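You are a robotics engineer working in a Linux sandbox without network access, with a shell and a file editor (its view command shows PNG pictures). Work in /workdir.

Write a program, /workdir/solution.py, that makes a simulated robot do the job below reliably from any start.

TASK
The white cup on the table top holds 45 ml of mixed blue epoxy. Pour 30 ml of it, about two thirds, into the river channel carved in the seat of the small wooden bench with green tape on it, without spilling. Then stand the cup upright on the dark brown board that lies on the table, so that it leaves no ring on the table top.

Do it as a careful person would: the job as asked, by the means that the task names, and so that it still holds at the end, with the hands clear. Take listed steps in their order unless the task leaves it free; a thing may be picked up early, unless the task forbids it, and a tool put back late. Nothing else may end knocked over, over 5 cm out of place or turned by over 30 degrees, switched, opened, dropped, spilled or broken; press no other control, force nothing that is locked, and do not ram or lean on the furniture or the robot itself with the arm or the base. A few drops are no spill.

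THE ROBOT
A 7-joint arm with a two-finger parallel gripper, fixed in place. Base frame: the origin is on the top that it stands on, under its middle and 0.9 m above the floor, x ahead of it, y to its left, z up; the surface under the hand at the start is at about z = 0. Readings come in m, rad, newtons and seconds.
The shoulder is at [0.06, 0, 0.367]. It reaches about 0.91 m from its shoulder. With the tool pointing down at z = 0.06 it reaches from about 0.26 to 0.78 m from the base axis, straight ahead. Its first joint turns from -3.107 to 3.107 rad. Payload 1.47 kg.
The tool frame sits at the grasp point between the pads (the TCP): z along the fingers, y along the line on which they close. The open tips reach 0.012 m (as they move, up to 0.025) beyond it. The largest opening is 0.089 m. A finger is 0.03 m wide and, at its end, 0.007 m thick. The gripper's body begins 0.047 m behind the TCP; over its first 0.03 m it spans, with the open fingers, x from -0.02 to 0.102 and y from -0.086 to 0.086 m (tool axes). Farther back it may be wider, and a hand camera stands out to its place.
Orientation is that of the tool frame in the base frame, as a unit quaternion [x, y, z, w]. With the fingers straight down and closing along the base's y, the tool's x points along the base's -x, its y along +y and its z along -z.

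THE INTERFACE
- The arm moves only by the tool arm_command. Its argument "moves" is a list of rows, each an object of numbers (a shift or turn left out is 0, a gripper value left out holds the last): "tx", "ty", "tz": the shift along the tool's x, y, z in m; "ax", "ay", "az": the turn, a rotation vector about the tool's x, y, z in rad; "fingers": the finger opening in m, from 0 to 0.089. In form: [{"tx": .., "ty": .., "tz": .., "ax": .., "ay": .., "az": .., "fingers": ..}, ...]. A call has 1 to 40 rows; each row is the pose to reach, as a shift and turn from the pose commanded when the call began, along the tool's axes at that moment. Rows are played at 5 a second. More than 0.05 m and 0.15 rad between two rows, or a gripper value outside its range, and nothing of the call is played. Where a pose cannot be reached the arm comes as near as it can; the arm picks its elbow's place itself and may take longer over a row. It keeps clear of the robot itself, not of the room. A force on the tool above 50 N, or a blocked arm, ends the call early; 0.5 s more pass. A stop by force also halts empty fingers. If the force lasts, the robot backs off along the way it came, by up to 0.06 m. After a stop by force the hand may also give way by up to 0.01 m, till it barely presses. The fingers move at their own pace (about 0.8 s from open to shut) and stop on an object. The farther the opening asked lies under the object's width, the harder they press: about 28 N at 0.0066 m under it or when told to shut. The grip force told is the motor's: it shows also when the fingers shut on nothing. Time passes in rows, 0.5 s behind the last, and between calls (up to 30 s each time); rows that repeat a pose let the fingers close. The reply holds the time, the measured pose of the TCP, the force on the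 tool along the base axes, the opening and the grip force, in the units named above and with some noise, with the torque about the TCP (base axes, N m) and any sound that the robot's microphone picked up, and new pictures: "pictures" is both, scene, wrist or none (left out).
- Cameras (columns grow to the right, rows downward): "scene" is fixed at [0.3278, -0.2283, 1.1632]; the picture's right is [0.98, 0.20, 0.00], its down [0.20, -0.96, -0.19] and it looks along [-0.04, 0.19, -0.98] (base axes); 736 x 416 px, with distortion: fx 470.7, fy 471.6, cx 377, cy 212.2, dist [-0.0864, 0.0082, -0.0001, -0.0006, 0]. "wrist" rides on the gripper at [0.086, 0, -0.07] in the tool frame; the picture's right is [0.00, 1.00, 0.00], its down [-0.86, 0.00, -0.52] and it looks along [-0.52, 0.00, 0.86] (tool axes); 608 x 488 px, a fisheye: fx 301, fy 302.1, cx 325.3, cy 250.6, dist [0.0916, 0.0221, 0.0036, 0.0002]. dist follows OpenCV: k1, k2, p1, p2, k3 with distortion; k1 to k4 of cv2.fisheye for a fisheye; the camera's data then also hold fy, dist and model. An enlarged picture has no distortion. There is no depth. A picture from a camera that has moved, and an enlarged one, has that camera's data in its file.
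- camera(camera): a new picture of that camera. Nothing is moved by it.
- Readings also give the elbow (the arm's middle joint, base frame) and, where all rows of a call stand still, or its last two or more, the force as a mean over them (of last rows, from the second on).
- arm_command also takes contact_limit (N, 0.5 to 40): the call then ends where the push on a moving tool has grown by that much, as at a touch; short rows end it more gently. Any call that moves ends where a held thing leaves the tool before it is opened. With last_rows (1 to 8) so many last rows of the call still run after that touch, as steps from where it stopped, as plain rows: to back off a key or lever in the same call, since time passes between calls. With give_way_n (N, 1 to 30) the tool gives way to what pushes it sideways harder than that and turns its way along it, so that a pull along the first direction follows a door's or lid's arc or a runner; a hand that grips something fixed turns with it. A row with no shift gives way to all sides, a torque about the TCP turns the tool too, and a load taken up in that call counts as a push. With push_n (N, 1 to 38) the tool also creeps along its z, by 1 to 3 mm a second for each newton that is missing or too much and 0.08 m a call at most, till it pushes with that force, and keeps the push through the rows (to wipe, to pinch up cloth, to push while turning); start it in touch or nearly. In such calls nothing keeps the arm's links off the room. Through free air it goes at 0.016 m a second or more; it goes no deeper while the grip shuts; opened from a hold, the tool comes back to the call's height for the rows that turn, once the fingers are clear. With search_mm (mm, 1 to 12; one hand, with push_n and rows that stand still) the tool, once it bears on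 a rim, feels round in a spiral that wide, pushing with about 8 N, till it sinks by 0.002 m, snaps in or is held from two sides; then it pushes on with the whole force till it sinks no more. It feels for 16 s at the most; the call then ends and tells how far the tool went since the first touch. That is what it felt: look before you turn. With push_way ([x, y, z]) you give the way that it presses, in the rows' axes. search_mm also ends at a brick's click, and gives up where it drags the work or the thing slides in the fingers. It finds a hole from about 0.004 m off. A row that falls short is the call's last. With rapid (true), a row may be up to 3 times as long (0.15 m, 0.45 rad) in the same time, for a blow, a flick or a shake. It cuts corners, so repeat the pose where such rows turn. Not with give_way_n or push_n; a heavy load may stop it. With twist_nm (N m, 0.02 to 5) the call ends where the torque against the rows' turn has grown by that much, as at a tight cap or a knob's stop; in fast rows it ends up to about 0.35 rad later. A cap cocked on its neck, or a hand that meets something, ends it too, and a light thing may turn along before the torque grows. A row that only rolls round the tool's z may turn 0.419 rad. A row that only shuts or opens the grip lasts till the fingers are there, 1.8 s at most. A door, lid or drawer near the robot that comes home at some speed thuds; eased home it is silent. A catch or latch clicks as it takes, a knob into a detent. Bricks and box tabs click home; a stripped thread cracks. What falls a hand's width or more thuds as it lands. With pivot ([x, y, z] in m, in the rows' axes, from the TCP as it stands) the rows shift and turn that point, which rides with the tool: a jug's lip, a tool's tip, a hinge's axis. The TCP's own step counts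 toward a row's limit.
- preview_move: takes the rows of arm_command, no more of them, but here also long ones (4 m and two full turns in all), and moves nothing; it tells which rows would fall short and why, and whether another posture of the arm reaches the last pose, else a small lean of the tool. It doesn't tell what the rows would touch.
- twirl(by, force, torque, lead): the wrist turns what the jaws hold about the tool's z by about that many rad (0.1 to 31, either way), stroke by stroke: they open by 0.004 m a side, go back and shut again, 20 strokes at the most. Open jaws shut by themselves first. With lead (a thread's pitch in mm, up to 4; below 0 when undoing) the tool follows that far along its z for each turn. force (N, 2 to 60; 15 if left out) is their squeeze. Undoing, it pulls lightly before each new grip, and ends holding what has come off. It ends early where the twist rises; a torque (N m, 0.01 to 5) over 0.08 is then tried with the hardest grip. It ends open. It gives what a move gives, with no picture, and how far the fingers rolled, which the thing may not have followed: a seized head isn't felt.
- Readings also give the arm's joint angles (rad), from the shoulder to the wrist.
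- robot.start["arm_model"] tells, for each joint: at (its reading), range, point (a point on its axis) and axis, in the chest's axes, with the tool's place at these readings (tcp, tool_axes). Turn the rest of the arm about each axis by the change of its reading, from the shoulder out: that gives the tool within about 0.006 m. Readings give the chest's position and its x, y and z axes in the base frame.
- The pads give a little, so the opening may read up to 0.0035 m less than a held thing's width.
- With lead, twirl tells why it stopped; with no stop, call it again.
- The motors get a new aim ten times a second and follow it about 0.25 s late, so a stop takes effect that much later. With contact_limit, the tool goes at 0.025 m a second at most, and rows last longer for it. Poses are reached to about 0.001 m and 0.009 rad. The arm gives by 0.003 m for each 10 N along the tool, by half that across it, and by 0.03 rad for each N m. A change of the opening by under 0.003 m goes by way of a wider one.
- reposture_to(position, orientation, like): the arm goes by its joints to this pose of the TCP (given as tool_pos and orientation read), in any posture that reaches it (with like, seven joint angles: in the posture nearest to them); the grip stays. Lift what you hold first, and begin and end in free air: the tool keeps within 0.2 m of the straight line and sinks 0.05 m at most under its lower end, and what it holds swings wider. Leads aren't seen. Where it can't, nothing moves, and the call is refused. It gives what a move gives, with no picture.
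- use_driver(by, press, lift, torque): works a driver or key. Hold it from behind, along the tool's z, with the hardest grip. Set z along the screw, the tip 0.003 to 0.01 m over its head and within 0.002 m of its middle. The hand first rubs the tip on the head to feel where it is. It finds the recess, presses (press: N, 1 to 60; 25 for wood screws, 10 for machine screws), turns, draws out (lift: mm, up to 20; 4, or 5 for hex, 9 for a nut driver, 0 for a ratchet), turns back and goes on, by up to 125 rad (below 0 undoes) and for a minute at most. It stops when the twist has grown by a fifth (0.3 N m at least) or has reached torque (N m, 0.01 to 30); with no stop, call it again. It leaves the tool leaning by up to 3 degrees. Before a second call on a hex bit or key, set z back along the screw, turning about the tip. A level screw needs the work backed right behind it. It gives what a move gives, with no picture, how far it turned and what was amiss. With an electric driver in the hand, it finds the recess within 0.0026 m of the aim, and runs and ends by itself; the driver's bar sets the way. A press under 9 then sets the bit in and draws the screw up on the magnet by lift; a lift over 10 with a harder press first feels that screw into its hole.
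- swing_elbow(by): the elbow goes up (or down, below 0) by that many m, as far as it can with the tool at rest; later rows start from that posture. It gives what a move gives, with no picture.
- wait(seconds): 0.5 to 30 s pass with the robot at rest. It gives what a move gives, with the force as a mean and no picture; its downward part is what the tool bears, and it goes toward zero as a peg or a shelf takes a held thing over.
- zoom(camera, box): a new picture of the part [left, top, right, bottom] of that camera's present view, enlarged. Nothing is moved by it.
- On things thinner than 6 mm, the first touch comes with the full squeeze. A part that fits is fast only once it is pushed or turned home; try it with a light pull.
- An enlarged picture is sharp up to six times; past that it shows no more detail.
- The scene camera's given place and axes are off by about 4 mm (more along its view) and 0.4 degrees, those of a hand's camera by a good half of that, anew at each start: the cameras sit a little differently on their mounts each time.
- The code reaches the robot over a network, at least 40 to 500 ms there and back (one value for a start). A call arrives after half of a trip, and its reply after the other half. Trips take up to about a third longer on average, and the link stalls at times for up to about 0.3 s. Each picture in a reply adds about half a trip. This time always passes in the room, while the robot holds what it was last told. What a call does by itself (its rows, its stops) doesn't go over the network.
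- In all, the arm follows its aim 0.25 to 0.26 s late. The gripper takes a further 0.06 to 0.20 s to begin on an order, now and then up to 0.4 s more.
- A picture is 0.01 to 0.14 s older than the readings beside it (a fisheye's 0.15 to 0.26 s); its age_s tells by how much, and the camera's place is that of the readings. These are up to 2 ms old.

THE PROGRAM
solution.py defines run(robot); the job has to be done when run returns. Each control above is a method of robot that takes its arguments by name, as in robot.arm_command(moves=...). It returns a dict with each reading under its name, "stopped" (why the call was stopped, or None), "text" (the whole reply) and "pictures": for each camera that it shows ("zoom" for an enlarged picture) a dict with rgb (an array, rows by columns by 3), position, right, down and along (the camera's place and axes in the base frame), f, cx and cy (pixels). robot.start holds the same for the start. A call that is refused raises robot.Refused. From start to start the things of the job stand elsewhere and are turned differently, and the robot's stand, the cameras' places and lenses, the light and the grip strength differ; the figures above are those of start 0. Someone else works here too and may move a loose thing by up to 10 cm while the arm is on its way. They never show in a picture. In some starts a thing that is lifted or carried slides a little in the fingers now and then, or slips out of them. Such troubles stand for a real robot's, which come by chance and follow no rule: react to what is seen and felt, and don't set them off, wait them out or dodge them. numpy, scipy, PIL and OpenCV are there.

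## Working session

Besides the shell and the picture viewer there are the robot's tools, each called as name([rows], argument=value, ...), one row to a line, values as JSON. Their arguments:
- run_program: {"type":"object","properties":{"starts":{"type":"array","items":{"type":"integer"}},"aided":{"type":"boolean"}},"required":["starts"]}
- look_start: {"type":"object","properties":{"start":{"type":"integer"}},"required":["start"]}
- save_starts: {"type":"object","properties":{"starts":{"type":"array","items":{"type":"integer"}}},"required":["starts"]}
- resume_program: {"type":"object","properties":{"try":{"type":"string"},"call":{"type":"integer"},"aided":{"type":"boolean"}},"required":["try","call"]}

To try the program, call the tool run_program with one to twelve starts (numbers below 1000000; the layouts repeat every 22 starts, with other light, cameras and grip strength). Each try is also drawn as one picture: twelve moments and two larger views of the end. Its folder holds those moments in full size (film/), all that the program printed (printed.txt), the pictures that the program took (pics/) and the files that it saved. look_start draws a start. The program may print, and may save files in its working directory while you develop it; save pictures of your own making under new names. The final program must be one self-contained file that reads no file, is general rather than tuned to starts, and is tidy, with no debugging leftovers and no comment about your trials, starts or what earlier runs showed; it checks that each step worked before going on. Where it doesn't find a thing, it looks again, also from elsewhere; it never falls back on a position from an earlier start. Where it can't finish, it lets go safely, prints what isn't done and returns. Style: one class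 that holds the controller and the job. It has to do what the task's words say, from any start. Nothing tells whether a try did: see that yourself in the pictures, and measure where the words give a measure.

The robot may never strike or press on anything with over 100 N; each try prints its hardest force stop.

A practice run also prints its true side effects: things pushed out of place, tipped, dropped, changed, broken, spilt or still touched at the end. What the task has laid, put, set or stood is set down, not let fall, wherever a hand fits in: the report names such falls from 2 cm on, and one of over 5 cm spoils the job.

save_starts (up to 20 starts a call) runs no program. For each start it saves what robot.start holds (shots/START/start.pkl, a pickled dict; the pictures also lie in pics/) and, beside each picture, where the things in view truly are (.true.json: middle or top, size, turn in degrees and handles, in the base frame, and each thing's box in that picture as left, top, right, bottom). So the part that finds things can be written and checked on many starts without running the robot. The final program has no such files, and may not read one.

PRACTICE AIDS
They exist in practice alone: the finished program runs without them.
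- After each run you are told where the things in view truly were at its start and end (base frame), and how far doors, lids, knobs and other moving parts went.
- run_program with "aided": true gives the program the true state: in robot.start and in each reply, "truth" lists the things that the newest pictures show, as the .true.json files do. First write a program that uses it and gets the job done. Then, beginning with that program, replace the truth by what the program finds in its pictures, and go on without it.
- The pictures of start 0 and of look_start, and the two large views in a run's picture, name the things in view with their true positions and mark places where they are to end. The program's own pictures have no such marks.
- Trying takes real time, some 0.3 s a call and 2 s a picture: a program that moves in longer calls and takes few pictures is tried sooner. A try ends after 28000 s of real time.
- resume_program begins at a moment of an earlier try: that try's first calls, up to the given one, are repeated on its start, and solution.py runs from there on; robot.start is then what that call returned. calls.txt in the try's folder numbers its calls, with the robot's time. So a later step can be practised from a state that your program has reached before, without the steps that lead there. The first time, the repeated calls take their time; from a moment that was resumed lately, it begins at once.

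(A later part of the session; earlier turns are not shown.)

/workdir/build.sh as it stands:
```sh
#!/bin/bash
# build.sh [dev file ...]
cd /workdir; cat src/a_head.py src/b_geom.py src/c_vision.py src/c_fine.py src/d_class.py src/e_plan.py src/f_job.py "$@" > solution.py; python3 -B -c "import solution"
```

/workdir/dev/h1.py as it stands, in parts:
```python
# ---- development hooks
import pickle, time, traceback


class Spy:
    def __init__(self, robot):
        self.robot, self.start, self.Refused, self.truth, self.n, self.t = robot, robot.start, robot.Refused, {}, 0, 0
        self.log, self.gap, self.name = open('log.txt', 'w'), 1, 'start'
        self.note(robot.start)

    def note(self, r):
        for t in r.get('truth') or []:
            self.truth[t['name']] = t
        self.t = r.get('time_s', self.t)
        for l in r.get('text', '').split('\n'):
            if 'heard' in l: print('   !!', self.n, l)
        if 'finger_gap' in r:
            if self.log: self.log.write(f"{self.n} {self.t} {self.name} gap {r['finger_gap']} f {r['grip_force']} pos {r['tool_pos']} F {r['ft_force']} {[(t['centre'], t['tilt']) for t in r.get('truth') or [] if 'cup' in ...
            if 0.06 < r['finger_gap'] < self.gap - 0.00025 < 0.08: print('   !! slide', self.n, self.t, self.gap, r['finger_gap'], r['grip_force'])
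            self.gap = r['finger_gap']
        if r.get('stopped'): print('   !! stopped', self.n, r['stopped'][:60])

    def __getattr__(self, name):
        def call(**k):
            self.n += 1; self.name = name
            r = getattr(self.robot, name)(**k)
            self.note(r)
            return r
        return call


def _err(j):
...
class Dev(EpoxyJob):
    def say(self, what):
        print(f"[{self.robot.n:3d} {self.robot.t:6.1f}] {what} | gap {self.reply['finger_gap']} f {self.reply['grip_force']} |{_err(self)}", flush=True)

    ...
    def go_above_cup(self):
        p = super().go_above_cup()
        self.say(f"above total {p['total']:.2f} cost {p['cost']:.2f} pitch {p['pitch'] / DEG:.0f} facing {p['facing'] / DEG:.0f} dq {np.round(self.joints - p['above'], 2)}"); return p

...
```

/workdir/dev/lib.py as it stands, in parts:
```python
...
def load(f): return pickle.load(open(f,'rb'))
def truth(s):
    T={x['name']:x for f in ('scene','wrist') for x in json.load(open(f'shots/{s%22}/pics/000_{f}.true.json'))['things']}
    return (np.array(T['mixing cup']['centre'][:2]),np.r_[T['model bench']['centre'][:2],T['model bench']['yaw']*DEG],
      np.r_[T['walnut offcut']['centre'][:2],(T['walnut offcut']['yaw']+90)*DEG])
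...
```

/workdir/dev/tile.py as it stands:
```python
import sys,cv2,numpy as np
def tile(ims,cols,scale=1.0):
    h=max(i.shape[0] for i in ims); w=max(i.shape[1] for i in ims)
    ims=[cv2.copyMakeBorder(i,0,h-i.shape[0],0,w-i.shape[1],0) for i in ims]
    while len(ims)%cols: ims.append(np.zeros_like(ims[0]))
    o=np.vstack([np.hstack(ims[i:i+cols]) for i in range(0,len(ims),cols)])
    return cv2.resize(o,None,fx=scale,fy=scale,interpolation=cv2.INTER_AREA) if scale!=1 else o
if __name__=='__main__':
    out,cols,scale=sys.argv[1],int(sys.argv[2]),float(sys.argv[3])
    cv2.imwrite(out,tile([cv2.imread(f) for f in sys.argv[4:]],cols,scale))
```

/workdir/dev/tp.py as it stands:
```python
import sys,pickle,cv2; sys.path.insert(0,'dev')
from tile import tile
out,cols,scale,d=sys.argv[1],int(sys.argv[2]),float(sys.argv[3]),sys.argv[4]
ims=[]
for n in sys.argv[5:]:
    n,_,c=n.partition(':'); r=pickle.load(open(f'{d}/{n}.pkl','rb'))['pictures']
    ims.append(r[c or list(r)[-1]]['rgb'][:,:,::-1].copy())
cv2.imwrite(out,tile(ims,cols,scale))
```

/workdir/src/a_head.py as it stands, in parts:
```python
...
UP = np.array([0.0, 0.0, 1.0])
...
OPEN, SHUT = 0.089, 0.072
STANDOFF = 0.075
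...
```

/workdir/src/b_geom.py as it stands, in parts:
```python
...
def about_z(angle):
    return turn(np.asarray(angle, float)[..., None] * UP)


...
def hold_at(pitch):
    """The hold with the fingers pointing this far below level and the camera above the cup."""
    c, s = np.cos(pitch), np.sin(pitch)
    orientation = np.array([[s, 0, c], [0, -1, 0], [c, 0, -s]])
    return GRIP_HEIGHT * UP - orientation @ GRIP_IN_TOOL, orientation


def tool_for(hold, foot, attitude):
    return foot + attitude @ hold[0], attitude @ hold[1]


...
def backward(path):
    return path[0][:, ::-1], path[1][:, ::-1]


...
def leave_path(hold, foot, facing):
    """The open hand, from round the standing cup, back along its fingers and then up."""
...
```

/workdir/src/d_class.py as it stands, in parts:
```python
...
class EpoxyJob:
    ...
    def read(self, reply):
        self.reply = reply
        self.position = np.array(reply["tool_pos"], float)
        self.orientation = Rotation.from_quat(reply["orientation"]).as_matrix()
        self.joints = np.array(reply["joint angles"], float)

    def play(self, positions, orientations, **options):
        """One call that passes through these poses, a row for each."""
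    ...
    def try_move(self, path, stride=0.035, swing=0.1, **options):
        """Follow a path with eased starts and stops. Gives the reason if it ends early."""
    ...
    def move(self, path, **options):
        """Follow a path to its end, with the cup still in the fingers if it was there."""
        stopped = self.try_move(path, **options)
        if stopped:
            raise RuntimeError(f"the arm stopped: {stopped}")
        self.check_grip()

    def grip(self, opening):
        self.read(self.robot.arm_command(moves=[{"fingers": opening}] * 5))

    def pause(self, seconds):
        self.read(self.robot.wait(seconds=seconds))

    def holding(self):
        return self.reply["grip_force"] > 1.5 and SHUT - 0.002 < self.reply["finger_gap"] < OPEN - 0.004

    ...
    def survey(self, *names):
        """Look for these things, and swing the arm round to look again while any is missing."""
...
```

```bash
cd /workdir && for s in 0 1 2 3 4 6 7 8 9 10 11 12; do echo "== $s $(grep -m1 above runs/016_start$s/printed.txt | cut -c14-60)"; grep -E "slide|left the|heard" runs/016_start$s/printed.txt | cut -c1-80; done; for s in 0 6; do echo "=== $s"; sed -n '7,22p' runs/016_start$s/log.txt | cut -c1-170; grep gauge runs/016_start$s/printed.txt | cut -c1-150; done; echo; grep -E "gauge|tilt [0-9]+.[0-9] \|" runs/016_start12/printed.txt | cut -c1-150;  sed -n '17,45p' runs/016_start12/log.txt | cut -c1-170
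```

```text
== 0 above total 2.17 cost 1.20 pitch 45 facing 102 
   !! slide 17 35.8 0.0745 0.0738 6.8
   !! slide 23 48.4 0.0738 0.0732 4.6
   !! slide 36 86.5 0.0732 0.0718 0.1
   !! stopped 36 stopped in row 16: the held thing left the tool; the command
Trouble: the arm stopped: stopped in row 16: the held thing left the tool; the c
== 1 above total 2.33 cost 1.05 pitch 28 facing -143
   !! slide 16 36.9 0.0745 0.0741 5.4
== 2 above total 1.34 cost 0.33 pitch 45 facing 57 d
== 3 above total 1.14 cost 0.28 pitch 45 facing -141
== 4 above total 2.09 cost 0.29 pitch 45 facing -74 
== 6 above total 1.56 cost 0.33 pitch 37 facing 124 
   !! slide 17 36.3 0.0748 0.0733 3.4
   !! stopped 17 stopped in row 11: the held thing left the tool; the command
Trouble: the arm stopped: stopped in row 11: the held thing left the tool; the c
   !! slide 29 56.2 0.0733 0.0728 3.2
   !! stopped 30 stopped in row 5: the held thing left the tool; the commande
Trouble: the arm stopped: stopped in row 5: the held thing left the tool; the co
== 7 above total 1.33 cost 0.33 pitch 45 facing -59 
   !! slide 16 41.1 0.0758 0.075 7.6
== 8 above total 1.51 cost 0.32 pitch 45 facing 68 d
   !! slide 17 36.7 0.0752 0.0743 6.0
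   !! slide 30 56.0 0.0743 0.074 4.9
== 9 above total 1.59 cost 0.51 pitch 45 facing -35 
== 10 above total 1.37 cost 0.38 pitch 28 facing -87 
   !! slide 16 40.2 0.0746 0.0742 7.7
   !! slide 17 43.2 0.0742 0.0734 4.1
   !! slide 23 56.4 0.0734 0.0729 2.5
   !! stopped 23 stopped in row 16: the held thing left the tool; the command
Trouble: the arm stopped: stopped in row 16: the held thing left the tool; the c
== 11 above total 1.41 cost 0.34 pitch 45 facing 17 d
== 12 above total 1.62 cost 0.33 pitch 45 facing -168
   !! slide 16 31.9 0.0746 0.074 6.2
   !! slide 40 93.2 0.074 0.0735 5.0
   !! slide 56 146.8 0.0735 0.0711 0.0
   !! stopped 56 stopped in row 5: the held thing left the tool; the commande
Trouble: the arm stopped: stopped in row 5: the held thing left the tool; the co
=== 0
16 33.0 arm_command gap 0.0745 f 8.1 pos [0.6409, 0.1039, 0.0866] F [-0.9, 0.4, -1.1] [([0.637, 0.122, 0.067], 0)]
17 35.8 arm_command gap 0.0738 f 6.8 pos [0.6386, 0.1055, 0.3222] F [-0.1, -0.6, -0.2] [([0.635, 0.124, 0.302], 1)]
18 37.4 wait gap 0.0738 f 5.9 pos [0.639, 0.1054, 0.3224] F [0.5, 0.8, -1.0] [([0.635, 0.123, 0.302], 1)]
23 48.4 arm_command gap 0.0732 f 4.6 pos [0.3334, -0.2821, 0.321] F [0.1, -0.6, -1.3] [([0.332, -0.262, 0.303], 3)]
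28 54.9 arm_command gap 0.0732 f 5.4 pos [0.3341, -0.2861, 0.3018] F [0.1, 1.0, -0.5] [([0.334, -0.283, 0.275], 45)]
30 57.9 arm_command gap 0.0732 f 5.2 pos [0.3314, -0.2738, 0.291] F [0.2, -0.5, -1.1] [([0.331, -0.28, 0.264], 64)]
31 63.3 arm_command gap 0.0732 f 5.2 pos [0.3332, -0.2671, 0.2855] F [0.2, 0.0, -0.6] [([0.333, -0.276, 0.26], 71)]
32 68.7 arm_command gap 0.0732 f 4.7 pos [0.3316, -0.2625, 0.2818] F [-0.1, -0.6, -0.5] [([0.332, -0.274, 0.257], 76)]
33 77.3 wait gap 0.0732 f 5.3 pos [0.3316, -0.2625, 0.2818] F [0.0, -0.3, -0.1] [([0.332, -0.274, 0.257], 76)]
34 80.0 arm_command gap 0.0732 f 5.4 pos [0.332, -0.2791, 0.2947] F [-0.3, -0.5, 0.2] [([0.332, -0.281, 0.267], 55)]
35 82.1 wait gap 0.0732 f 5.2 pos [0.3319, -0.2791, 0.2946] F [0.0, 1.0, -0.3] [([0.332, -0.281, 0.267], 55)]
36 86.5 arm_command gap 0.0718 f 0.1 pos [0.3331, -0.2817, 0.3197] F [-0.2, -0.3, 0.2] [([0.357, -0.259, 0.243], 33)]
37 87.5 wait gap 0.0718 f 0.0 pos [0.333, -0.2817, 0.3197] F [0.3, 0.5, -0.2] [([0.356, -0.259, 0.244], 32)]
38 89.5 arm_command gap 0.0886 f 0.0 pos [0.333, -0.2817, 0.3197] F [0.2, 0.7, 0.7] [([0.356, -0.259, 0.244], 32)]
39 92.3 arm_command gap 0.0886 f 0.0 pos [0.3327, -0.3363, 0.3711] F [-0.6, -0.5, 0.7] [([0.356, -0.259, 0.244], 32)]
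40 93.7 arm_command gap 0.0886 f 0.0 pos [0.3326, -0.3363, 0.3714] F [-0.3, 0.0, -0.6] [([0.356, -0.259, 0.244], 32)]
[ 11   26.0] gauge 46.75 bias 0.00 hold [-15.1  -0.7  66. ] up [ 0.695 -0.001 -0.719] | gap 0.0888 f 0.0 | held [ 1.1 -2.1 -0.9] tilt 0.8/0 bench -3.8
[ 15   30.2] gauge 46.38 bias 0.00 hold [-16.4   0.4  67.2] up [ 0.706  0.007 -0.708] | gap 0.0745 f 9.6 | held [ 0.7 -2.1 -0.5] tilt 0.3/0 bench -3.8
[ 20   37.4] gauge 47.00 bias 1.38 hold [-16.9   0.5  67.6] up [ 0.705  0.006 -0.709] | gap 0.0738 f 5.9 | held [ 1.1 -1.  -0.3] tilt 0.3/1 bench -3.8
[ 27   48.4] gauge 48.36 bias 1.38 hold [-19.4   1.2  65.2] up [ 0.729  0.028 -0.684] | gap 0.0732 f 4.6 | held [ 0.8 -1.4 -0.9] tilt 2.5/3 bench -4.3
=== 6
16 33.5 arm_command gap 0.0748 f 7.2 pos [0.4858, 0.0191, 0.0897] F [-0.9, 0.7, -1.5] [([0.478, 0.029, 0.071], 2)]
17 36.3 arm_command gap 0.0733 f 3.4 pos [0.486, 0.0199, 0.305] F [-0.7, -0.4, -1.5] [([0.476, 0.033, 0.288], 8)]
18 37.5 wait gap 0.0733 f 3.5 pos [0.4855, 0.0199, 0.3043] F [0.5, 0.4, 0.2] [([0.476, 0.033, 0.287], 8)]
19 39.1 arm_command gap 0.0733 f 3.8 pos [0.485, 0.0199, 0.3254] F [1.2, -0.2, 0.2] [([0.475, 0.034, 0.309], 8)]
22 46.1 arm_command gap 0.0733 f 4.0 pos [0.5533, 0.3882, 0.329] F [-0.3, -0.9, -0.7] [([0.544, 0.402, 0.312], 8)]
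27 53.1 arm_command gap 0.0733 f 3.8 pos [0.5581, 0.3804, 0.3025] F [0.8, 0.5, 0.2] [([0.556, 0.383, 0.279], 46)]
29 56.2 arm_command gap 0.0728 f 3.2 pos [0.5483, 0.3864, 0.2941] F [-0.6, -0.9, -0.2] [([0.547, 0.387, 0.265], 52)]
30 57.9 arm_command gap 0.0864 f 0.1 pos [0.5497, 0.3875, 0.2951] F [-0.3, 0.3, 0.8] [([0.526, 0.429, 0.235], 81)]
31 59.0 wait gap 0.0723 f 0.1 pos [0.5496, 0.3872, 0.2944] F [0.1, -0.7, 1.3] [([0.526, 0.429, 0.235], 81)]
32 61.1 arm_command gap 0.0889 f 0.0 pos [0.5496, 0.3872, 0.2945] F [0.0, 0.4, -0.1] [([0.526, 0.429, 0.235], 81)]
33 63.9 arm_command gap 0.0889 f 0.1 pos [0.5452, 0.3965, 0.369] F [0.1, 0.1, 0.1] [([0.526, 0.429, 0.235], 81)]
34 65.4 arm_command gap 0.0889 f 0.1 pos [0.5453, 0.3964, 0.3691] F [0.3, 0.1, 0.2] [([0.526, 0.429, 0.235], 81)]
37 70.9 arm_command gap 0.0889 f 0.1 pos [0.4973, 0.4492, 0.3695] F [0.0, 0.5, 0.1] [([0.526, 0.429, 0.235], 81)]
40 76.7 arm_command gap 0.0889 f 0.0 pos [0.686, 0.0003, 0.3673] F [0.0, -0.3, 0.0] [([0.526, 0.429, 0.235], 81)]
43 82.4 arm_command gap 0.0889 f 0.1 pos [0.496, -0.4506, 0.3698] F [-0.2, 0.3, -0.1] [([0.526, 0.429, 0.235], 81)]
46 87.7 arm_command gap 0.0889 f 0.1 pos [0.1054, -0.6262, 0.3675] F [-1.2, -0.1, 0.4] [([0.526, 0.429, 0.235], 81)]
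[ 11   24.9] gauge 45.77 bias 0.00 hold [-18.1   1.1  69.1] up [ 0.785 -0.004 -0.619] | gap 0.0886 f 0.1 | held [-1.1  2.1 -5.7] tilt 1.3/0 bench -1.0
[ 15   30.3] gauge 44.47 bias 0.00 hold [-14.6   0.1  70.8] up [ 0.784 -0.007 -0.621] | gap 0.0748 f 7.3 | held [-1.   2.  -4.8] tilt 1.6/0 bench -1.0
[ 26   46.1] gauge 50.04 bias -0.53 hold [-21.6  -0.3  68.3] up [ 0.847 -0.016 -0.531] | gap 0.0733 f 4.0 | held [-0.6  2.4 -6.6] tilt 6.5/8 bench -0.

[ 11   23.8] gauge 46.76 bias 0.00 hold [-15.   -0.6  63.5] up [ 0.702 -0.003 -0.712] | gap 0.0888 f 0.1 | held [1.4 0.1 2. ] tilt 0.4/0 bench 2.5 4.7
[ 15   28.8] gauge 45.94 bias 0.00 hold [-16.6   0.   64.9] up [ 0.706 -0.006 -0.708] | gap 0.0746 f 7.9 | held [ 2.  -0.   2.1] tilt 0.2/0 bench 2.5 
[ 20   36.5] gauge 46.83 bias 0.94 hold [-16.5   0.   65.1] up [ 0.703 -0.009 -0.711] | gap 0.074 f 6.8 | held [1.6 0.4 2.2] tilt 0.3/0 bench 2.5 4.7 
[ 27   45.5] gauge 47.05 bias 0.94 hold [-16.8  -0.5  64.4] up [ 0.707 -0.008 -0.707] | gap 0.074 f 6.5 | held [1.1 1.8 2.6] tilt 0.7/1 bench 3.3 5.1 
[ 32   67.8] tilt 76.0 | gap 0.074 f 6.4 | held [-1.5 -0.7  2.3] tilt 76.1/76 bench 0.2 0.1 0.6 board -1.3 0.3 -0.5
[ 39   88.7] gauge 18.91 bias 0.94 hold [-16.4  -0.8  64.6] up [ 0.706 -0.009 -0.708] | gap 0.074 f 5.7 | held [0.8 1.4 2.5] tilt 0.0/0 bench 0.2 0.1 
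[ 43  101.8] tilt 77.1 | gap 0.0735 f 4.7 | held [-2.  -0.   4.1] tilt 77.2/78 bench -0.3 0.1 0.6 board -1.3 0.3 -0.5
[ 50  122.6] gauge 18.17 bias 0.94 hold [-19.   -0.9  64.4] up [ 0.719 -0.009 -0.695] | gap 0.0735 f 4.8 | held [1.6 1.4 2.3] tilt 1.0/1 bench -0.3 0.
[ 54  136.4] tilt 78.9 | gap 0.0735 f 5.1 | held [-0.7 -1.2  2.9] tilt 78.8/79 bench 1.2 0.6 1.0 board -1.3 0.3 -0.5
35 81.8 wait gap 0.074 f 6.9 pos [0.6052, -0.5719, 0.2888] F [-0.3, -0.1, -0.4] [([0.62, -0.575, 0.267], 55)]
36 85.5 arm_command gap 0.074 f 6.4 pos [0.6029, -0.573, 0.3191] F [-0.3, -0.8, -1.2] [([0.602, -0.591, 0.299], 0)]
37 88.7 wait gap 0.074 f 5.7 pos [0.6027, -0.5732, 0.3191] F [0.8, -0.5, -0.1] [([0.602, -0.591, 0.299], 0)]
40 93.2 arm_command gap 0.0735 f 5.0 pos [0.607, -0.5698, 0.2961] F [-0.5, -0.2, -1.2] [([0.619, -0.577, 0.272], 46)]
42 97.2 arm_command gap 0.0735 f 4.7 pos [0.5968, -0.5795, 0.2761] F [0.0, -0.2, -0.3] [([0.617, -0.579, 0.256], 74)]
43 101.8 arm_command gap 0.0735 f 4.7 pos [0.5941, -0.5824, 0.2718] F [0.7, 0.0, 0.1] [([0.615, -0.581, 0.253], 78)]
44 110.5 wait gap 0.0735 f 5.0 pos [0.5942, -0.5823, 0.2718] F [0.1, 0.0, -0.4] [([0.615, -0.581, 0.253], 78)]
45 113.4 arm_command gap 0.0735 f 5.1 pos [0.6046, -0.5721, 0.2887] F [0.2, 0.0, -1.1] [([0.619, -0.577, 0.265], 56)]
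46 115.6 wait gap 0.0735 f 4.9 pos [0.6046, -0.5722, 0.2887] F [-0.8, 0.2, -0.6] [([0.619, -0.577, 0.265], 56)]
47 119.4 arm_command gap 0.0735 f 4.6 pos [0.6044, -0.573, 0.3186] F [0.3, 0.2, 0.1] [([0.603, -0.593, 0.299], 1)]
48 122.6 wait gap 0.0735 f 4.8 pos [0.6045, -0.5729, 0.319] F [0.2, -0.5, -0.8] [([0.603, -0.593, 0.299], 1)]
51 127.0 arm_command gap 0.0735 f 4.7 pos [0.6057, -0.5677, 0.2969] F [-0.8, 0.2, 0.0] [([0.618, -0.576, 0.272], 45)]
53 130.9 arm_command gap 0.0735 f 4.9 pos [0.5956, -0.5794, 0.278] F [0.5, -0.4, -0.2] [([0.615, -0.58, 0.258], 73)]
54 136.4 arm_command gap 0.0735 f 5.1 pos [0.5911, -0.5821, 0.272] F [-0.4, 0.0, -0.6] [([0.612, -0.581, 0.253], 79)]
55 145.1 wait gap 0.0735 f 5.0 pos [0.591, -0.5822, 0.2719] F [-0.5, 0.3, -0.2] [([0.612, -0.581, 0.253], 79)]
56 146.8 arm_command gap 0.0711 f 0.0 pos [0.5962, -0.5787, 0.2779] F [0.9, 0.4, 0.0] [([0.615, -0.595, 0.235], 80)]
57 148.1 wait gap 0.0711 f 0.2 pos [0.5947, -0.5803, 0.2769] F [0.2, -0.2, -0.1] [([0.615, -0.595, 0.235], 80)]
58 150.2 arm_command gap 0.089 f 0.0 pos [0.5947, -0.5803, 0.2769] F [0.2, -0.1, 0.0] [([0.61, -0.591, 0.235], 81)]
59 153.2 arm_command gap 0.089 f 0.1 pos [0.5402, -0.5795, 0.3287] F [-1.2, 0.3, 0.6] [([0.611, -0.592, 0.235], 81)]
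60 154.7 arm_command gap 0.089 f 0.1 pos [0.5408, -0.5796, 0.3551] F [-0.4, -0.2, 0.3] [([0.613, -0.593, 0.235], 81)]
63 165.2 arm_command gap 0.089 f 0.1 pos [0.8101, -0.0294, 0.355] F [0.5, 0.4, 0.3] [([0.602, -0.585, 0.234], 81)]
64 170.4 arm_command gap 0.089 f 0.1 pos [0.5848, 0.5383, 0.3525] F [0.5, 0.3, -0.1] [([0.592, -0.584, 0.233], 83)]
67 177.0 arm_command gap 0.089 f 0.0 pos [0.8128, 0.0025, 0.3505] F [-0.5, 0.6, 0.5] [([0.591, -0.584, 0.233], 83)]
70 183.8 arm_command gap 0.089 f 0.0 pos [0.584, -0.5393, 0.3506] F [0.0, -0.2, -1.0] [([0.591, -0.584, 0.233], 83)]
73 187.4 wait gap 0.089 f 0.1 pos [0.584, -0.5393, 0.3506] F [-0.4, 1.1, 0.7] [([0.591, -0.584, 0.233], 83)]
74 189.2 arm_command gap 0.089 f 0.1 pos [0.584, -0.5393, 0.3506] F [-0.9, -1.2, 0.0] [([0.591, -0.584, 0.233], 83)]
75 190.7 arm_command gap 0.089 f 0.0 pos [0.5839, -0.54, 0.3548] F [0.9, -0.2, -0.2] [([0.591, -0.584, 0.233], 83)]
78 198.0 wait gap 0.089 f 0.0 pos [0.5838, -0.5401, 0.3547] F [-0.7, -0.3, 0.0] [([0.591, -0.584, 0.233], 83)]
79 199.7 arm_command gap 0.089 f 0.1 pos [0.5838, -0.5401, 0.3546] F [-0.2, 0.6, 0.3] [([0.591, -0.584, 0.233], 83)]
```

```bash
cd /workdir && python3 - <<'EOF'
p='/workdir/dev/h1.py'; s=open(p).read()
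s=s.replace("""        print(f"[{self.robot.n:3d} {self.robot.t:6.1f}] {what} | gap {self.reply['finger_gap']} f {self.reply['grip_force']} |{_err(self)}", flush=True)""",
"""        print(f"[{self.robot.n:3d} {self.robot.t:6.1f}] {what} | gap {self.reply['finger_gap']} f {self.reply['grip_force']} |{_err(self)}", file=SAY, flush=True)""")
s=s.replace("import pickle, time, traceback\n","import pickle, time, traceback\nSAY = open('say.txt', 'w') if __name__ != 'solution' or __import__('os').getcwd() != '/workdir' else None\n")
s=s.replace("if r.get('stopped'):","if r.get('stopped') and 'as much as was asked' not in r['stopped']:")
open(p,'w').write(s)
EOF
cat > dev/x6.py <<'EOF'


class Exp(Dev):
    def rel(self):
        t = self.robot.truth['mixing cup']
        return f"rel {np.round((np.array(t['centre']) - self.position) @ self.orientation * 1000)} tilt {t['tilt']} z {t['centre'][2]}"

    def work(self):
        self.survey("cup", "bench", "board")
        plan = self.go_above_cup()
        hold, facing = hold_at(plan["pitch"]), np.array([plan["facing"]])
        for trial in range(6):
            self.cup = np.r_[self.robot.truth['mixing cup']['centre'][:2], 0]
            path = backward(leave_path(hold, self.cup[None], facing))
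            if trial == 0: self.move((path[0][0, :-2], path[1][0, :-2]))
            self.move((path[0][0, -3:], path[1][0, -3:]), stride=0.012)
            self.move((path[0][0, -1:], path[1][0, -1:]), stride=0.012)
            self.grip(SHUT); self.hold = hold
            print('grip', self.robot.t, self.reply['finger_gap'], self.reply['grip_force'], self.rel())
            foot = self.cup + 0.012 * UP; side = self.orientation[:, 1].copy()
            self.try_move(tool_for(hold, foot, about_z(facing[0])), stride=0.006)
            gap = 1
            for k in range(40):
                p, R = tool_for(hold, foot + side * 0.015 * (-1) ** k, about_z(facing[0]))
                st = self.play(np.linspace(self.position, p, 4)[1:], np.array([R] * 3))
                if abs(self.reply['finger_gap'] - gap) > 0.00015 or st:
                    print('  ', k, self.robot.t, self.reply['finger_gap'], self.reply['grip_force'], self.rel(), 'LEFT' if st else '')
                gap = self.reply['finger_gap']
                if st:
                    for _ in range(2):
                        self.pause(0.5); print('     ', self.robot.t, self.reply['finger_gap'], self.reply['grip_force'], self.rel())
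                    if not self.holding(): break
            if self.holding():
                self.try_move((self.position - 0.02 * UP, self.orientation), stride=0.002, contact_limit=1.5)
            self.grip(OPEN); self.hold = None
            self.try_move((self.position - STANDOFF * self.orientation[:, 2], self.orientation), stride=0.012)
            if self.robot.truth['mixing cup']['tilt'] > 5 or self.robot.t > 200: break


def run(robot):
    Exp(Spy(robot)).work()
EOF
sed -i "s/if 0.06 < r\['finger_gap'\] < self.gap - 0.00025 < 0.08: print/if self.loud and 0.06 < r['finger_gap'] < self.gap - 0.00025 < 0.08: print/; s/^class Spy:/class Spy:\n    loud = True\n/; s/if r.get('stopped') and/if self.loud and r.get('stopped') and/" dev/h1.py; echo "Spy.loud = False" >> dev/x6.py; ./build.sh dev/h1.py dev/x6.py; ls
```

```text
build.sh
dev
out
pics
runs
shots
solution.py
src
start0
```

run_program(starts=[0,6,12,2], aided=true)

```text
start 0: the program ran to its end; ended at 203 s after 145 calls; force stops 0; side effects: none; picture: runs/017_start0/film.png
truly, at the start (base frame, m): mixing cup middle [0.636, 0.121, 0.047], turned 14.0 degrees; model bench middle [0.336, -0.207, 0.1], turned 95.0 degrees; walnut offcut middle [0.325, 0.252, 0.01], turned 3.0 degrees; long tape strip middle [0.385, -0.142, 0.178], turned 95.0 degrees
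truly, at the end (base frame, m): mixing cup middle [0.59, 0.126, 0.047], turned 15.0 degrees; model bench middle [0.336, -0.207, 0.1], turned 95.0 degrees; walnut offcut middle [0.325, 0.252, 0.01], turned 3.0 degrees; cam clamp lever middle [0.678, 0.026, 0.016], turned to 0.0 degrees (shut 0.0, open 90.0); rasp disc middle [0.667, -0.143, 0.101], turned to 0.0 degrees (shut 0.0, open 360.0); long tape strip middle [0.385, -0.142, 0.178], turned 95.0 degrees; seat blank middle [0.88, 0.045, 0.017], turned 180.0 degrees; angle grinder middle [0.622, -0.255, 0.043], turned -112.0 degrees; grinder switch middle [0.665, -0.242, 0.037], slid to 0.0 (shut 0.0, open 0.012); short tape strip middle [0.412, -0.315, 0.183], turned 95.0 degrees
truly, parts that move: rasp disc turns from 0 (shut) to 360 (open) degrees: 0 at the start, 0 to 0 on the way, 0 at the end; cam clamp lever turns from 0 (shut) to 90 (open) degrees: 0 at the start, 0 to 0 on the way, 0 at the end; grinder switch slides from 0 (shut) to 12 (open) mm: 0 at the start, 0 to 0 on the way, 0 at the end
grip 20.1 0.0748 9.3 rel [-2. -0. 25.] tilt 0 z 0.047
   0 22.8 0.0745 8.3 rel [-2.  0. 25.] tilt 0 z 0.058 
   16 42.1 0.074 6.7 rel [-1.  1. 26.] tilt 2 z 0.058 
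   39 70.0 0.0737 6.2 rel [ 1. -1. 25.] tilt 3 z 0.062 
grip 83.2 0.0746 8.4 rel [-2. -0. 26.] tilt 0 z 0.047
   0 86.0 0.0737 6.5 rel [ 0.  0. 26.] tilt 3 z 0.06 
   10 98.0 0.072 2.6 rel [ 5.  0. 24.] tilt 3 z 0.065 
grip 146.6 0.0745 9.2 rel [-2. -0. 25.] tilt 0 z 0.047
   0 149.4 0.0745 8.3 rel [-3. -1. 25.] tilt 0 z 0.057 
   6 156.7 0.0736 6.9 rel [ 0.  0. 26.] tilt 2 z 0.058 
   27 182.4 0.0856 0.1 rel [-8.  3. 36.] tilt 0 z 0.047 
   28 184.1 0.0746 8.9 rel [-6. -0. 37.] tilt 0 z 0.047 
   29 185.2 0.0742 8.2 rel [-5.  1. 37.] tilt 0 z 0.047

start 6: the program ran to its end; ended at 211 s after 147 calls; force stops 0; side effects: none; picture: runs/017_start6/film.png
truly, at the start (base frame, m): mixing cup middle [0.48, 0.026, 0.047], turned -2.0 degrees; model bench middle [0.55, 0.484, 0.1], turned 51.0 degrees; walnut offcut middle [0.854, 0.259, 0.01], turned 120.0 degrees; short tape strip middle [0.531, 0.353, 0.183], turned 51.0 degrees; long tape strip middle [0.63, 0.497, 0.178], turned 51.0 degrees
truly, at the end (base frame, m): mixing cup middle [0.439, 0.009, 0.047], turned 2.0 degrees; model bench middle [0.55, 0.484, 0.1], turned 51.0 degrees; walnut offcut middle [0.854, 0.259, 0.01], turned 120.0 degrees; cam clamp lever middle [0.387, -0.074, 0.016], turned to 0.0 degrees (shut 0.0, open 90.0); rasp disc middle [0.276, 0.053, 0.101], turned to 0.0 degrees (shut 0.0, open 360.0); seat blank middle [0.258, -0.23, 0.017], turned 45.0 degrees; angle grinder middle [0.228, 0.165, 0.043], turned 113.0 degrees; grinder switch middle [0.207, 0.125, 0.037], slid to 0.0 (shut 0.0, open 0.012); short tape strip middle [0.531, 0.353, 0.183], turned 51.0 degrees
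truly, parts that move: rasp disc turns from 0 (shut) to 360 (open) degrees: 0 at the start, 0 to 0 on the way, 0 at the end; cam clamp lever turns from 0 (shut) to 90 (open) degrees: 0 at the start, 0 to 0 on the way, 0 at the end; grinder switch slides from 0 (shut) to 12 (open) mm: 0 at the start, 0 to 0 on the way, 0 at the end
grip 19.7 0.0746 6.3 rel [-4. -1. 24.] tilt 0 z 0.047
   0 22.6 0.0742 5.7 rel [-4. -1. 24.] tilt 0 z 0.058 
   2 25.1 0.0737 3.9 rel [-2. -1. 25.] tilt 3 z 0.06 
   3 26.3 0.0742 3.9 rel [-2. -0. 26.] tilt 3 z 0.056 
   4 27.5 0.0735 4.4 rel [-1. -0. 26.] tilt 3 z 0.06 
grip 84.7 0.075 7.5 rel [-5.  0. 24.] tilt 0 z 0.047
   0 87.5 0.0745 7.1 rel [-5. -0. 24.] tilt 1 z 0.057 
   11 101.2 0.0735 4.9 rel [-3.  1. 23.] tilt 3 z 0.059 
grip 149.4 0.074 6.9 rel [-4. -1. 23.] tilt 0 z 0.047
   0 152.3 0.074 6.2 rel [-4. -0. 23.] tilt 0 z 0.057 
   4 157.5 0.0731 5.1 rel [-1.  1. 22.] tilt 3 z 0.062 
   5 158.7 0.0737 5.5 rel [-2.  1. 23.] tilt 3 z 0.06 
   6 161.1 0.0767 12.7 rel [-13.  -1.  31.] tilt 0 z 0.047 LEFT
      162.2 0.0753 9.9 rel [-13.  -0.  32.] tilt 0 z 0.047
      163.3 0.0749 10.0 rel [-13.  -0.  32.] tilt 0 z 0.047
   7 164.6 0.0738 7.4 rel [-9.  1. 31.] tilt 1 z 0.048 
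   12 171.3 0.0734 4.2 rel [-8. -0. 32.] tilt 2 z 0.05

start 12: the program ran to its end; ended at 221 s after 146 calls; force stops 0; side effects: none; picture: runs/017_start12/film.png
truly, at the start (base frame, m): mixing cup middle [0.3, -0.468, 0.047], turned -172.0 degrees; model bench middle [0.55, -0.642, 0.1], turned -136.0 degrees; walnut offcut middle [0.19, -0.624, 0.01], turned 23.0 degrees; rasp disc middle [0.124, -0.205, 0.101], turned to 0.0 degrees (shut 0.0, open 360.0)
truly, at the end (base frame, m): mixing cup middle [0.302, -0.509, 0.047], turned 179.0 degrees; model bench middle [0.55, -0.642, 0.1], turned -136.0 degrees; walnut offcut middle [0.19, -0.624, 0.01], turned 23.0 degrees; long tape strip middle [0.469, -0.643, 0.178], turned -136.0 degrees; angle grinder middle [0.236, -0.158, 0.043], turned 23.0 degrees; rasp disc middle [0.124, -0.205, 0.101], turned to 0.0 degrees (shut 0.0, open 360.0); cam clamp lever middle [-0.003, -0.317, 0.016], turned to 0.0 degrees (shut 0.0, open 90.0)
truly, parts that move: rasp disc turns from 0 (shut) to 360 (open) degrees: 0 at the start, 0 to 0 on the way, 0 at the end; cam clamp lever turns from 0 (shut) to 90 (open) degrees: 0 at the start, 0 to 0 on the way, 0 at the end
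grip 18.7 0.0745 6.8 rel [-2.  0. 25.] tilt 0 z 0.047
   0 21.7 0.0745 6.8 rel [-1. -0. 25.] tilt 1 z 0.059 
   13 39.1 0.0738 4.7 rel [-0.  0. 27.] tilt 2 z 0.056 
   31 63.3 0.0729 3.2 rel [ 2. -0. 28.] tilt 5 z 0.058 
   32 64.6 0.0732 3.4 rel [ 2.  1. 28.] tilt 4 z 0.059 
   38 72.9 0.0727 2.6 rel [ 3.  1. 29.] tilt 7 z 0.059 
grip 88.2 0.0741 6.5 rel [-2. -0. 24.] tilt 0 z 0.047
   0 91.3 0.0741 5.9 rel [-2. -0. 25.] tilt 0 z 0.06 
   16 113.4 0.0733 4.1 rel [-0.  1. 25.] tilt 3 z 0.061 
   28 129.5 0.0723 1.8 rel [ 4.  0. 29.] tilt 10 z 0.059 
   30 132.2 0.0719 0.6 rel [ 3.  0. 34.] tilt 15 z 0.057 
   31 133.6 0.0724 1.3 rel [ 3.  1. 33.] tilt 15 z 0.056 
grip 155.7 0.0744 7.2 rel [-2.  0. 26.] tilt 0 z 0.047
   0 158.8 0.0734 5.7 rel [-1.  0. 27.] tilt 2 z 0.057 
   19 184.2 0.0731 4.3 rel [ 0. -1. 26.] tilt 3 z 0.058 
   20 185.7 0.0756 9.7 rel [-9.  1. 37.] tilt 0 z 0.047 LEFT
      186.9 0.0754 8.5 rel [-9.  1. 37.] tilt 0 z 0.047
      188.2 0.0754 8.3 rel [-9.  1. 37.] tilt 0 z 0.047
   21 189.6 0.0743 7.1 rel [-7.  0. 36.] tilt 0 z 0.047 
   26 196.5 0.0739 6.4 rel [-6.  0. 35.] tilt 0 z 0.048 
   29 200.5 0.0733 4.6 rel [-3. -0. 33.] tilt 0 z 0.053 
   33 205.9 0.0728 3.4 rel [-1. -0. 31.] tilt 0 z 0.055 
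   37 211.2 0.0733 3.4 rel [-1. -0. 32.] tilt 0 z 0.055 
   38 212.5 0.0728 3.6 rel [-1.  0. 31.] tilt 1 z 0.055 
   39 213.8 0.073 3.7 rel [-1.  0. 31.] tilt 0 z 0.053

start 2: the program ran to its end; ended at 260 s after 192 calls; force stops 0; side effects: none; picture: runs/017_start2/film.png
truly, at the start (base frame, m): mixing cup middle [0.536, -0.302, 0.047], turned 157.0 degrees; model bench middle [0.721, 0.171, 0.1], turned -109.0 degrees; walnut offcut middle [0.801, -0.317, 0.01], turned -41.0 degrees; rasp disc middle [0.233, -0.057, 0.101], turned to 0.0 degrees (shut 0.0, open 360.0)
truly, at the end (base frame, m): mixing cup middle [0.491, -0.263, 0.047], turned 156.0 degrees; model bench middle [0.721, 0.171, 0.1], turned -109.0 degrees; walnut offcut middle [0.801, -0.317, 0.01], turned -41.0 degrees; cam clamp lever middle [0.222, -0.226, 0.016], turned to 0.0 degrees (shut 0.0, open 90.0); rasp disc middle [0.233, -0.057, 0.101], turned to 0.0 degrees (shut 0.0, open 360.0); angle grinder middle [0.278, 0.055, 0.043], turned 68.0 degrees; grinder switch middle [0.235, 0.042, 0.037], slid to 0.0 (shut 0.0, open 0.012)
truly, parts that move: rasp disc turns from 0 (shut) to 360 (open) degrees: 0 at the start, 0 to 0 on the way, 0 at the end; cam clamp lever turns from 0 (shut) to 90 (open) degrees: 0 at the start, 0 to 0 on the way, 0 at the end; grinder switch slides from 0 (shut) to 12 (open) mm: 0 at the start, 0 to 0 on the way, 0 at the end
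grip 22.0 0.0744 8.1 rel [-1.  0. 26.] tilt 0 z 0.047
   0 24.7 0.074 8.0 rel [-0. -0. 26.] tilt 1 z 0.058 
grip 83.4 0.0742 8.7 rel [-2.  0. 26.] tilt 0 z 0.047
   0 86.2 0.0742 7.6 rel [-1. -0. 26.] tilt 1 z 0.059 
grip 144.3 0.074 7.7 rel [-1.  0. 27.] tilt 0 z 0.047
   0 147.0 0.074 7.2 rel [-1.  0. 27.] tilt 1 z 0.058 
   24 175.0 0.0735 6.8 rel [-1.  0. 26.] tilt 1 z 0.056 
   28 179.6 0.0741 7.2 rel [-1. -1. 27.] tilt 1 z 0.056 
grip 205.1 0.0746 8.4 rel [-4. -0. 26.] tilt 0 z 0.047
   0 207.9 0.0746 7.5 rel [-3. -0. 25.] tilt 1 z 0.058
```

```bash
cd /workdir && python3 - <<'EOF'
import pickle
for n in 'p0a p1b p3c'.split():
    d=pickle.load(open(f'runs/010_start9/{n}.pkl','rb')); print(n,list(d['pictures']))
EOF
grep -E "^p[0-9]|WEIGH" runs/010_start9/printed.txt | cut -c1-150; python3 dev/tp.py out/a.png 4 0.75 runs/010_start9 p0a:wrist p0a:zoom p1c:zoom p2c:zoom p3a:zoom p3c:zoom p4c:zoom p5c:zoom
```

```text
p0a ['wrist']
p1b ['wrist']
p3c ['wrist', 'zoom']
WEIGH -0.565 [-0.57, -0.56, -0.53, -0.55, -0.58, -0.57, -0.58, -0.59, -0.54, -0.58]
p0a 531.4 0.0753 4.6 None model centre [ 0.7561 -0.1259  0.2585] tilt 72.00 [([0.756, -0.126, 0.257], 72, [0.192, 0.322])] []
p0b 536.1 0.0753 4.6 [0.03, 0.05, -0.5] model centre [ 0.7561 -0.1258  0.2585] tilt 71.89 [([0.756, -0.126, 0.257], 72, [0.192, 0.323])] []
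p0c 540.7 0.0753 4.4 [-0.16, -0.12, -0.53] model centre [ 0.7561 -0.1258  0.2585] tilt 71.89 [([0.756, -0.126, 0.257], 72, [0.192, 0.323])] []
WEIGH -0.44166666666666665 [-0.46, -0.42, -0.46, -0.43, -0.48, -0.4]
p1a 745.2 0.0753 4.5 None model centre [ 0.7563 -0.125   0.2576] tilt 74.18 [([0.756, -0.125, 0.256], 74, [0.192, 0.32])] []
p1b 749.9 0.0753 4.5 [0.07, -0.14, -0.28] model centre [ 0.7561 -0.1247  0.2574] tilt 74.03 [([0.756, -0.125, 0.256], 74, [0.192, 0.32])] []
p1c 754.5 0.0753 4.7 [-0.09, 0.01, -0.33] model centre [ 0.7561 -0.1247  0.2574] tilt 74.03 [([0.756, -0.125, 0.256], 74, [0.192, 0.32])] []
WEIGH -0.3583333333333334 [-0.41, -0.37, -0.33, -0.34, -0.34, -0.36]
p2a 959.5 0.0753 4.7 None model centre [ 0.7556 -0.1239  0.2561] tilt 75.90 [([0.756, -0.124, 0.254], 75, [0.191, 0.318])] []
p2b 964.2 0.0753 4.2 [0.05, 0.04, -0.2] model centre [ 0.7555 -0.124   0.2563] tilt 75.90 [([0.756, -0.124, 0.255], 75, [0.191, 0.318])] []
p2c 968.9 0.0753 4.9 [0.05, -0.01, -0.33] model centre [ 0.7556 -0.124   0.2563] tilt 75.90 [([0.756, -0.124, 0.255], 75, [0.191, 0.318])] []
WEIGH -0.3016666666666667 [-0.25, -0.3, -0.28, -0.29, -0.34, -0.35]
p3a 1174.4 0.0753 3.9 None model centre [ 0.7564 -0.1244  0.2546] tilt 78.21 [([0.757, -0.125, 0.253], 78, [0.191, 0.315])] []
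p3b 1179.2 0.0753 4.2 [0.06, -0.01, -0.24] model centre [ 0.7562 -0.1244  0.2544] tilt 78.21 [([0.756, -0.125, 0.253], 78, [0.19, 0.315])] []
p3c 1183.9 0.0753 4.7 [-0.06, 0.05, -0.26] model centre [ 0.7562 -0.1244  0.2544] tilt 78.21 [([0.756, -0.125, 0.253], 77, [0.19, 0.315])] []
WEIGH -0.23166666666666666 [-0.23, -0.26, -0.26, -0.22, -0.2, -0.22]
p4a 1389.8 0.0753 3.7 None model centre [ 0.7566 -0.1223  0.2545] tilt 80.21 [([0.757, -0.122, 0.253], 79, [0.192, 0.314])] []
p4b 1394.5 0.0753 4.3 [0.02, 0.1, -0.2] model centre [ 0.7565 -0.1223  0.2547] tilt 80.14 [([0.757, -0.122, 0.253], 79, [0.192, 0.314])] []
p4c 1399.1 0.0753 4.2 [-0.06, 0.05, -0.39] model centre [ 0.7565 -0.1223  0.2547] tilt 80.14 [([0.757, -0.122, 0.253], 79, [0.192, 0.314])] []
WEIGH -0.215 [-0.19, -0.19, -0.26, -0.26, -0.21, -0.18]
p5a 1606.0 0.0753 4.3 None model centre [ 0.7573 -0.12    0.256 ] tilt 83.71 [([0.758, -0.12, 0.254], 83, [0.195, 0.312])] []
p5b 1610.7 0.0753 4.2 [0.11, 0.05, -0.11] model centre [ 0.7573 -0.1197  0.2559] tilt 83.71 [([0.758, -0.119, 0.254], 83, [0.195, 0.312])] []
p5c 1615.3 0.0753 4.4 [0.08, 0.1, -0.16] model centre [ 0.7573 -0.1197  0.2559] tilt 83.71 [([0.758, -0.119, 0.254], 83, [0.195, 0.312])] []
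WEIGH -0.1516666666666667 [-0.11, -0.21, -0.13, -0.13, -0.17, -0.16]Traceback (most recent call last):
  File "/workdir/dev/tp.py", line 7, in <module>
    ims.append(r[c or list(r)[-1]]['rgb'][:,:,::-1].copy())
               ~^^^^^^^^^^^^^^^^^^
KeyError: 'zoom'
```

View /workdir/out/a.png

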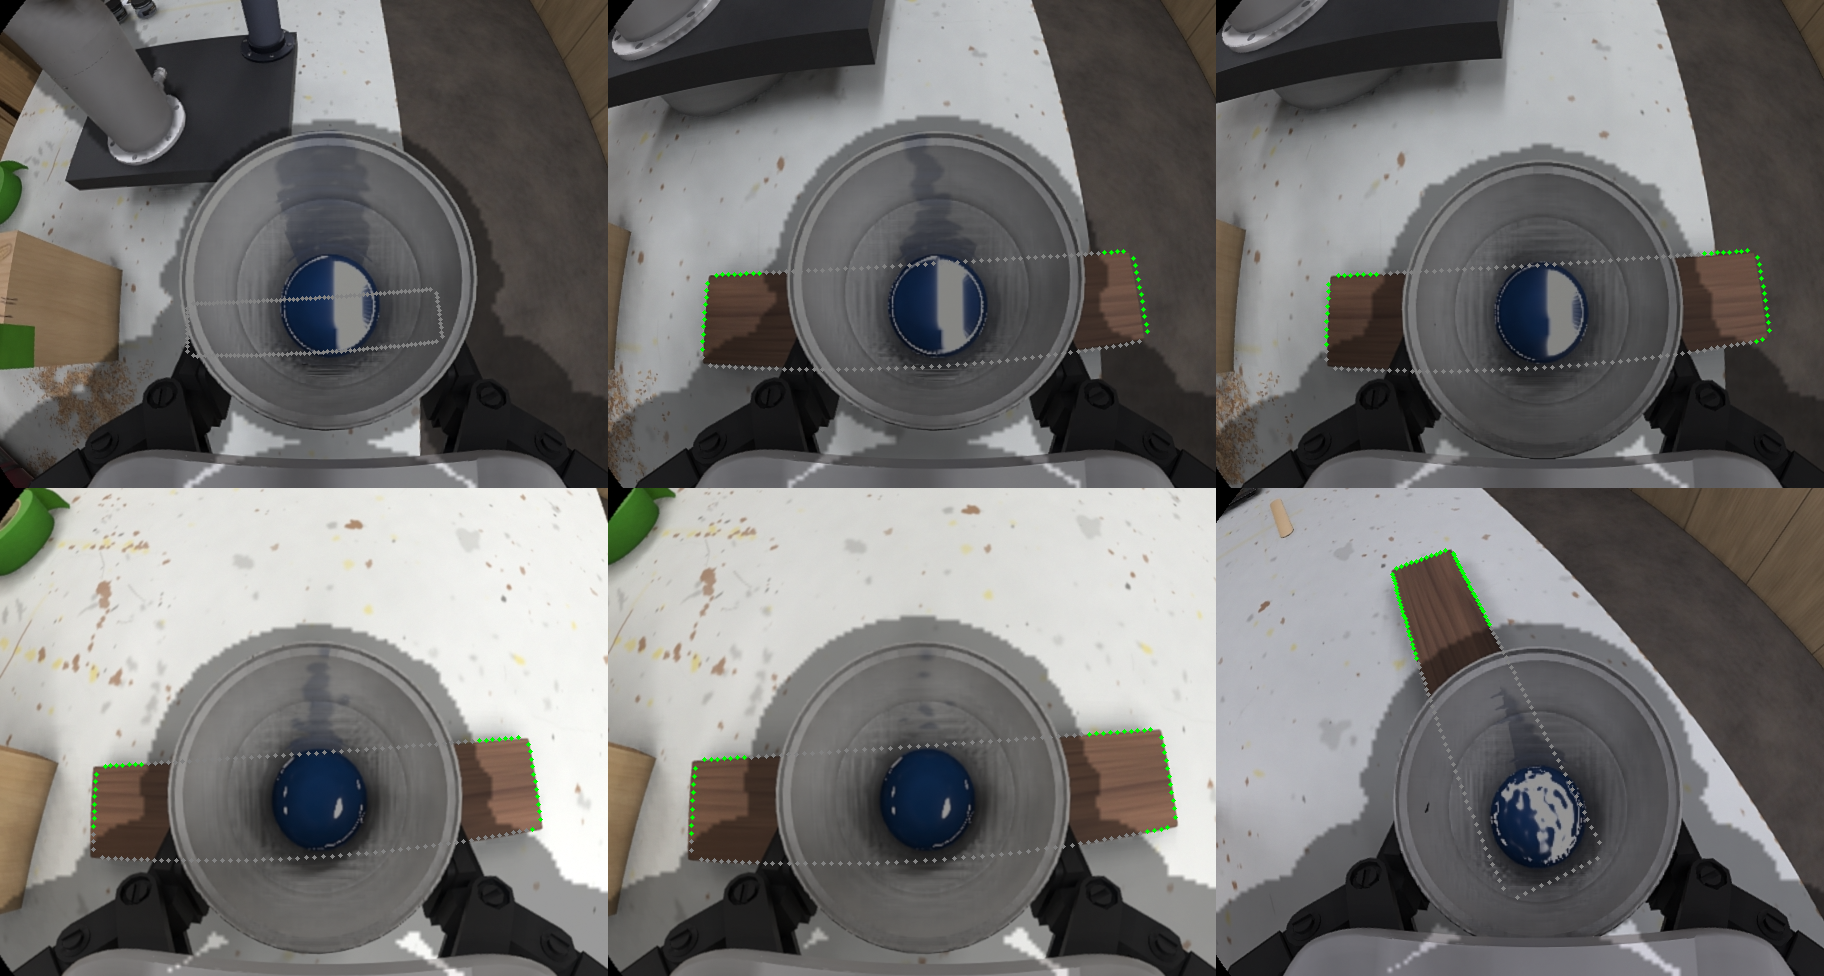

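```bash
cd /workdir && python3 dev/tp.py out/c.png 4 0.75 runs/010_start9 p0a:wrist p0c:wrist p0c:zoom p1c:zoom p2c:zoom p3c:zoom p4c:zoom p5c:zoom
```

```text
(no output)
```

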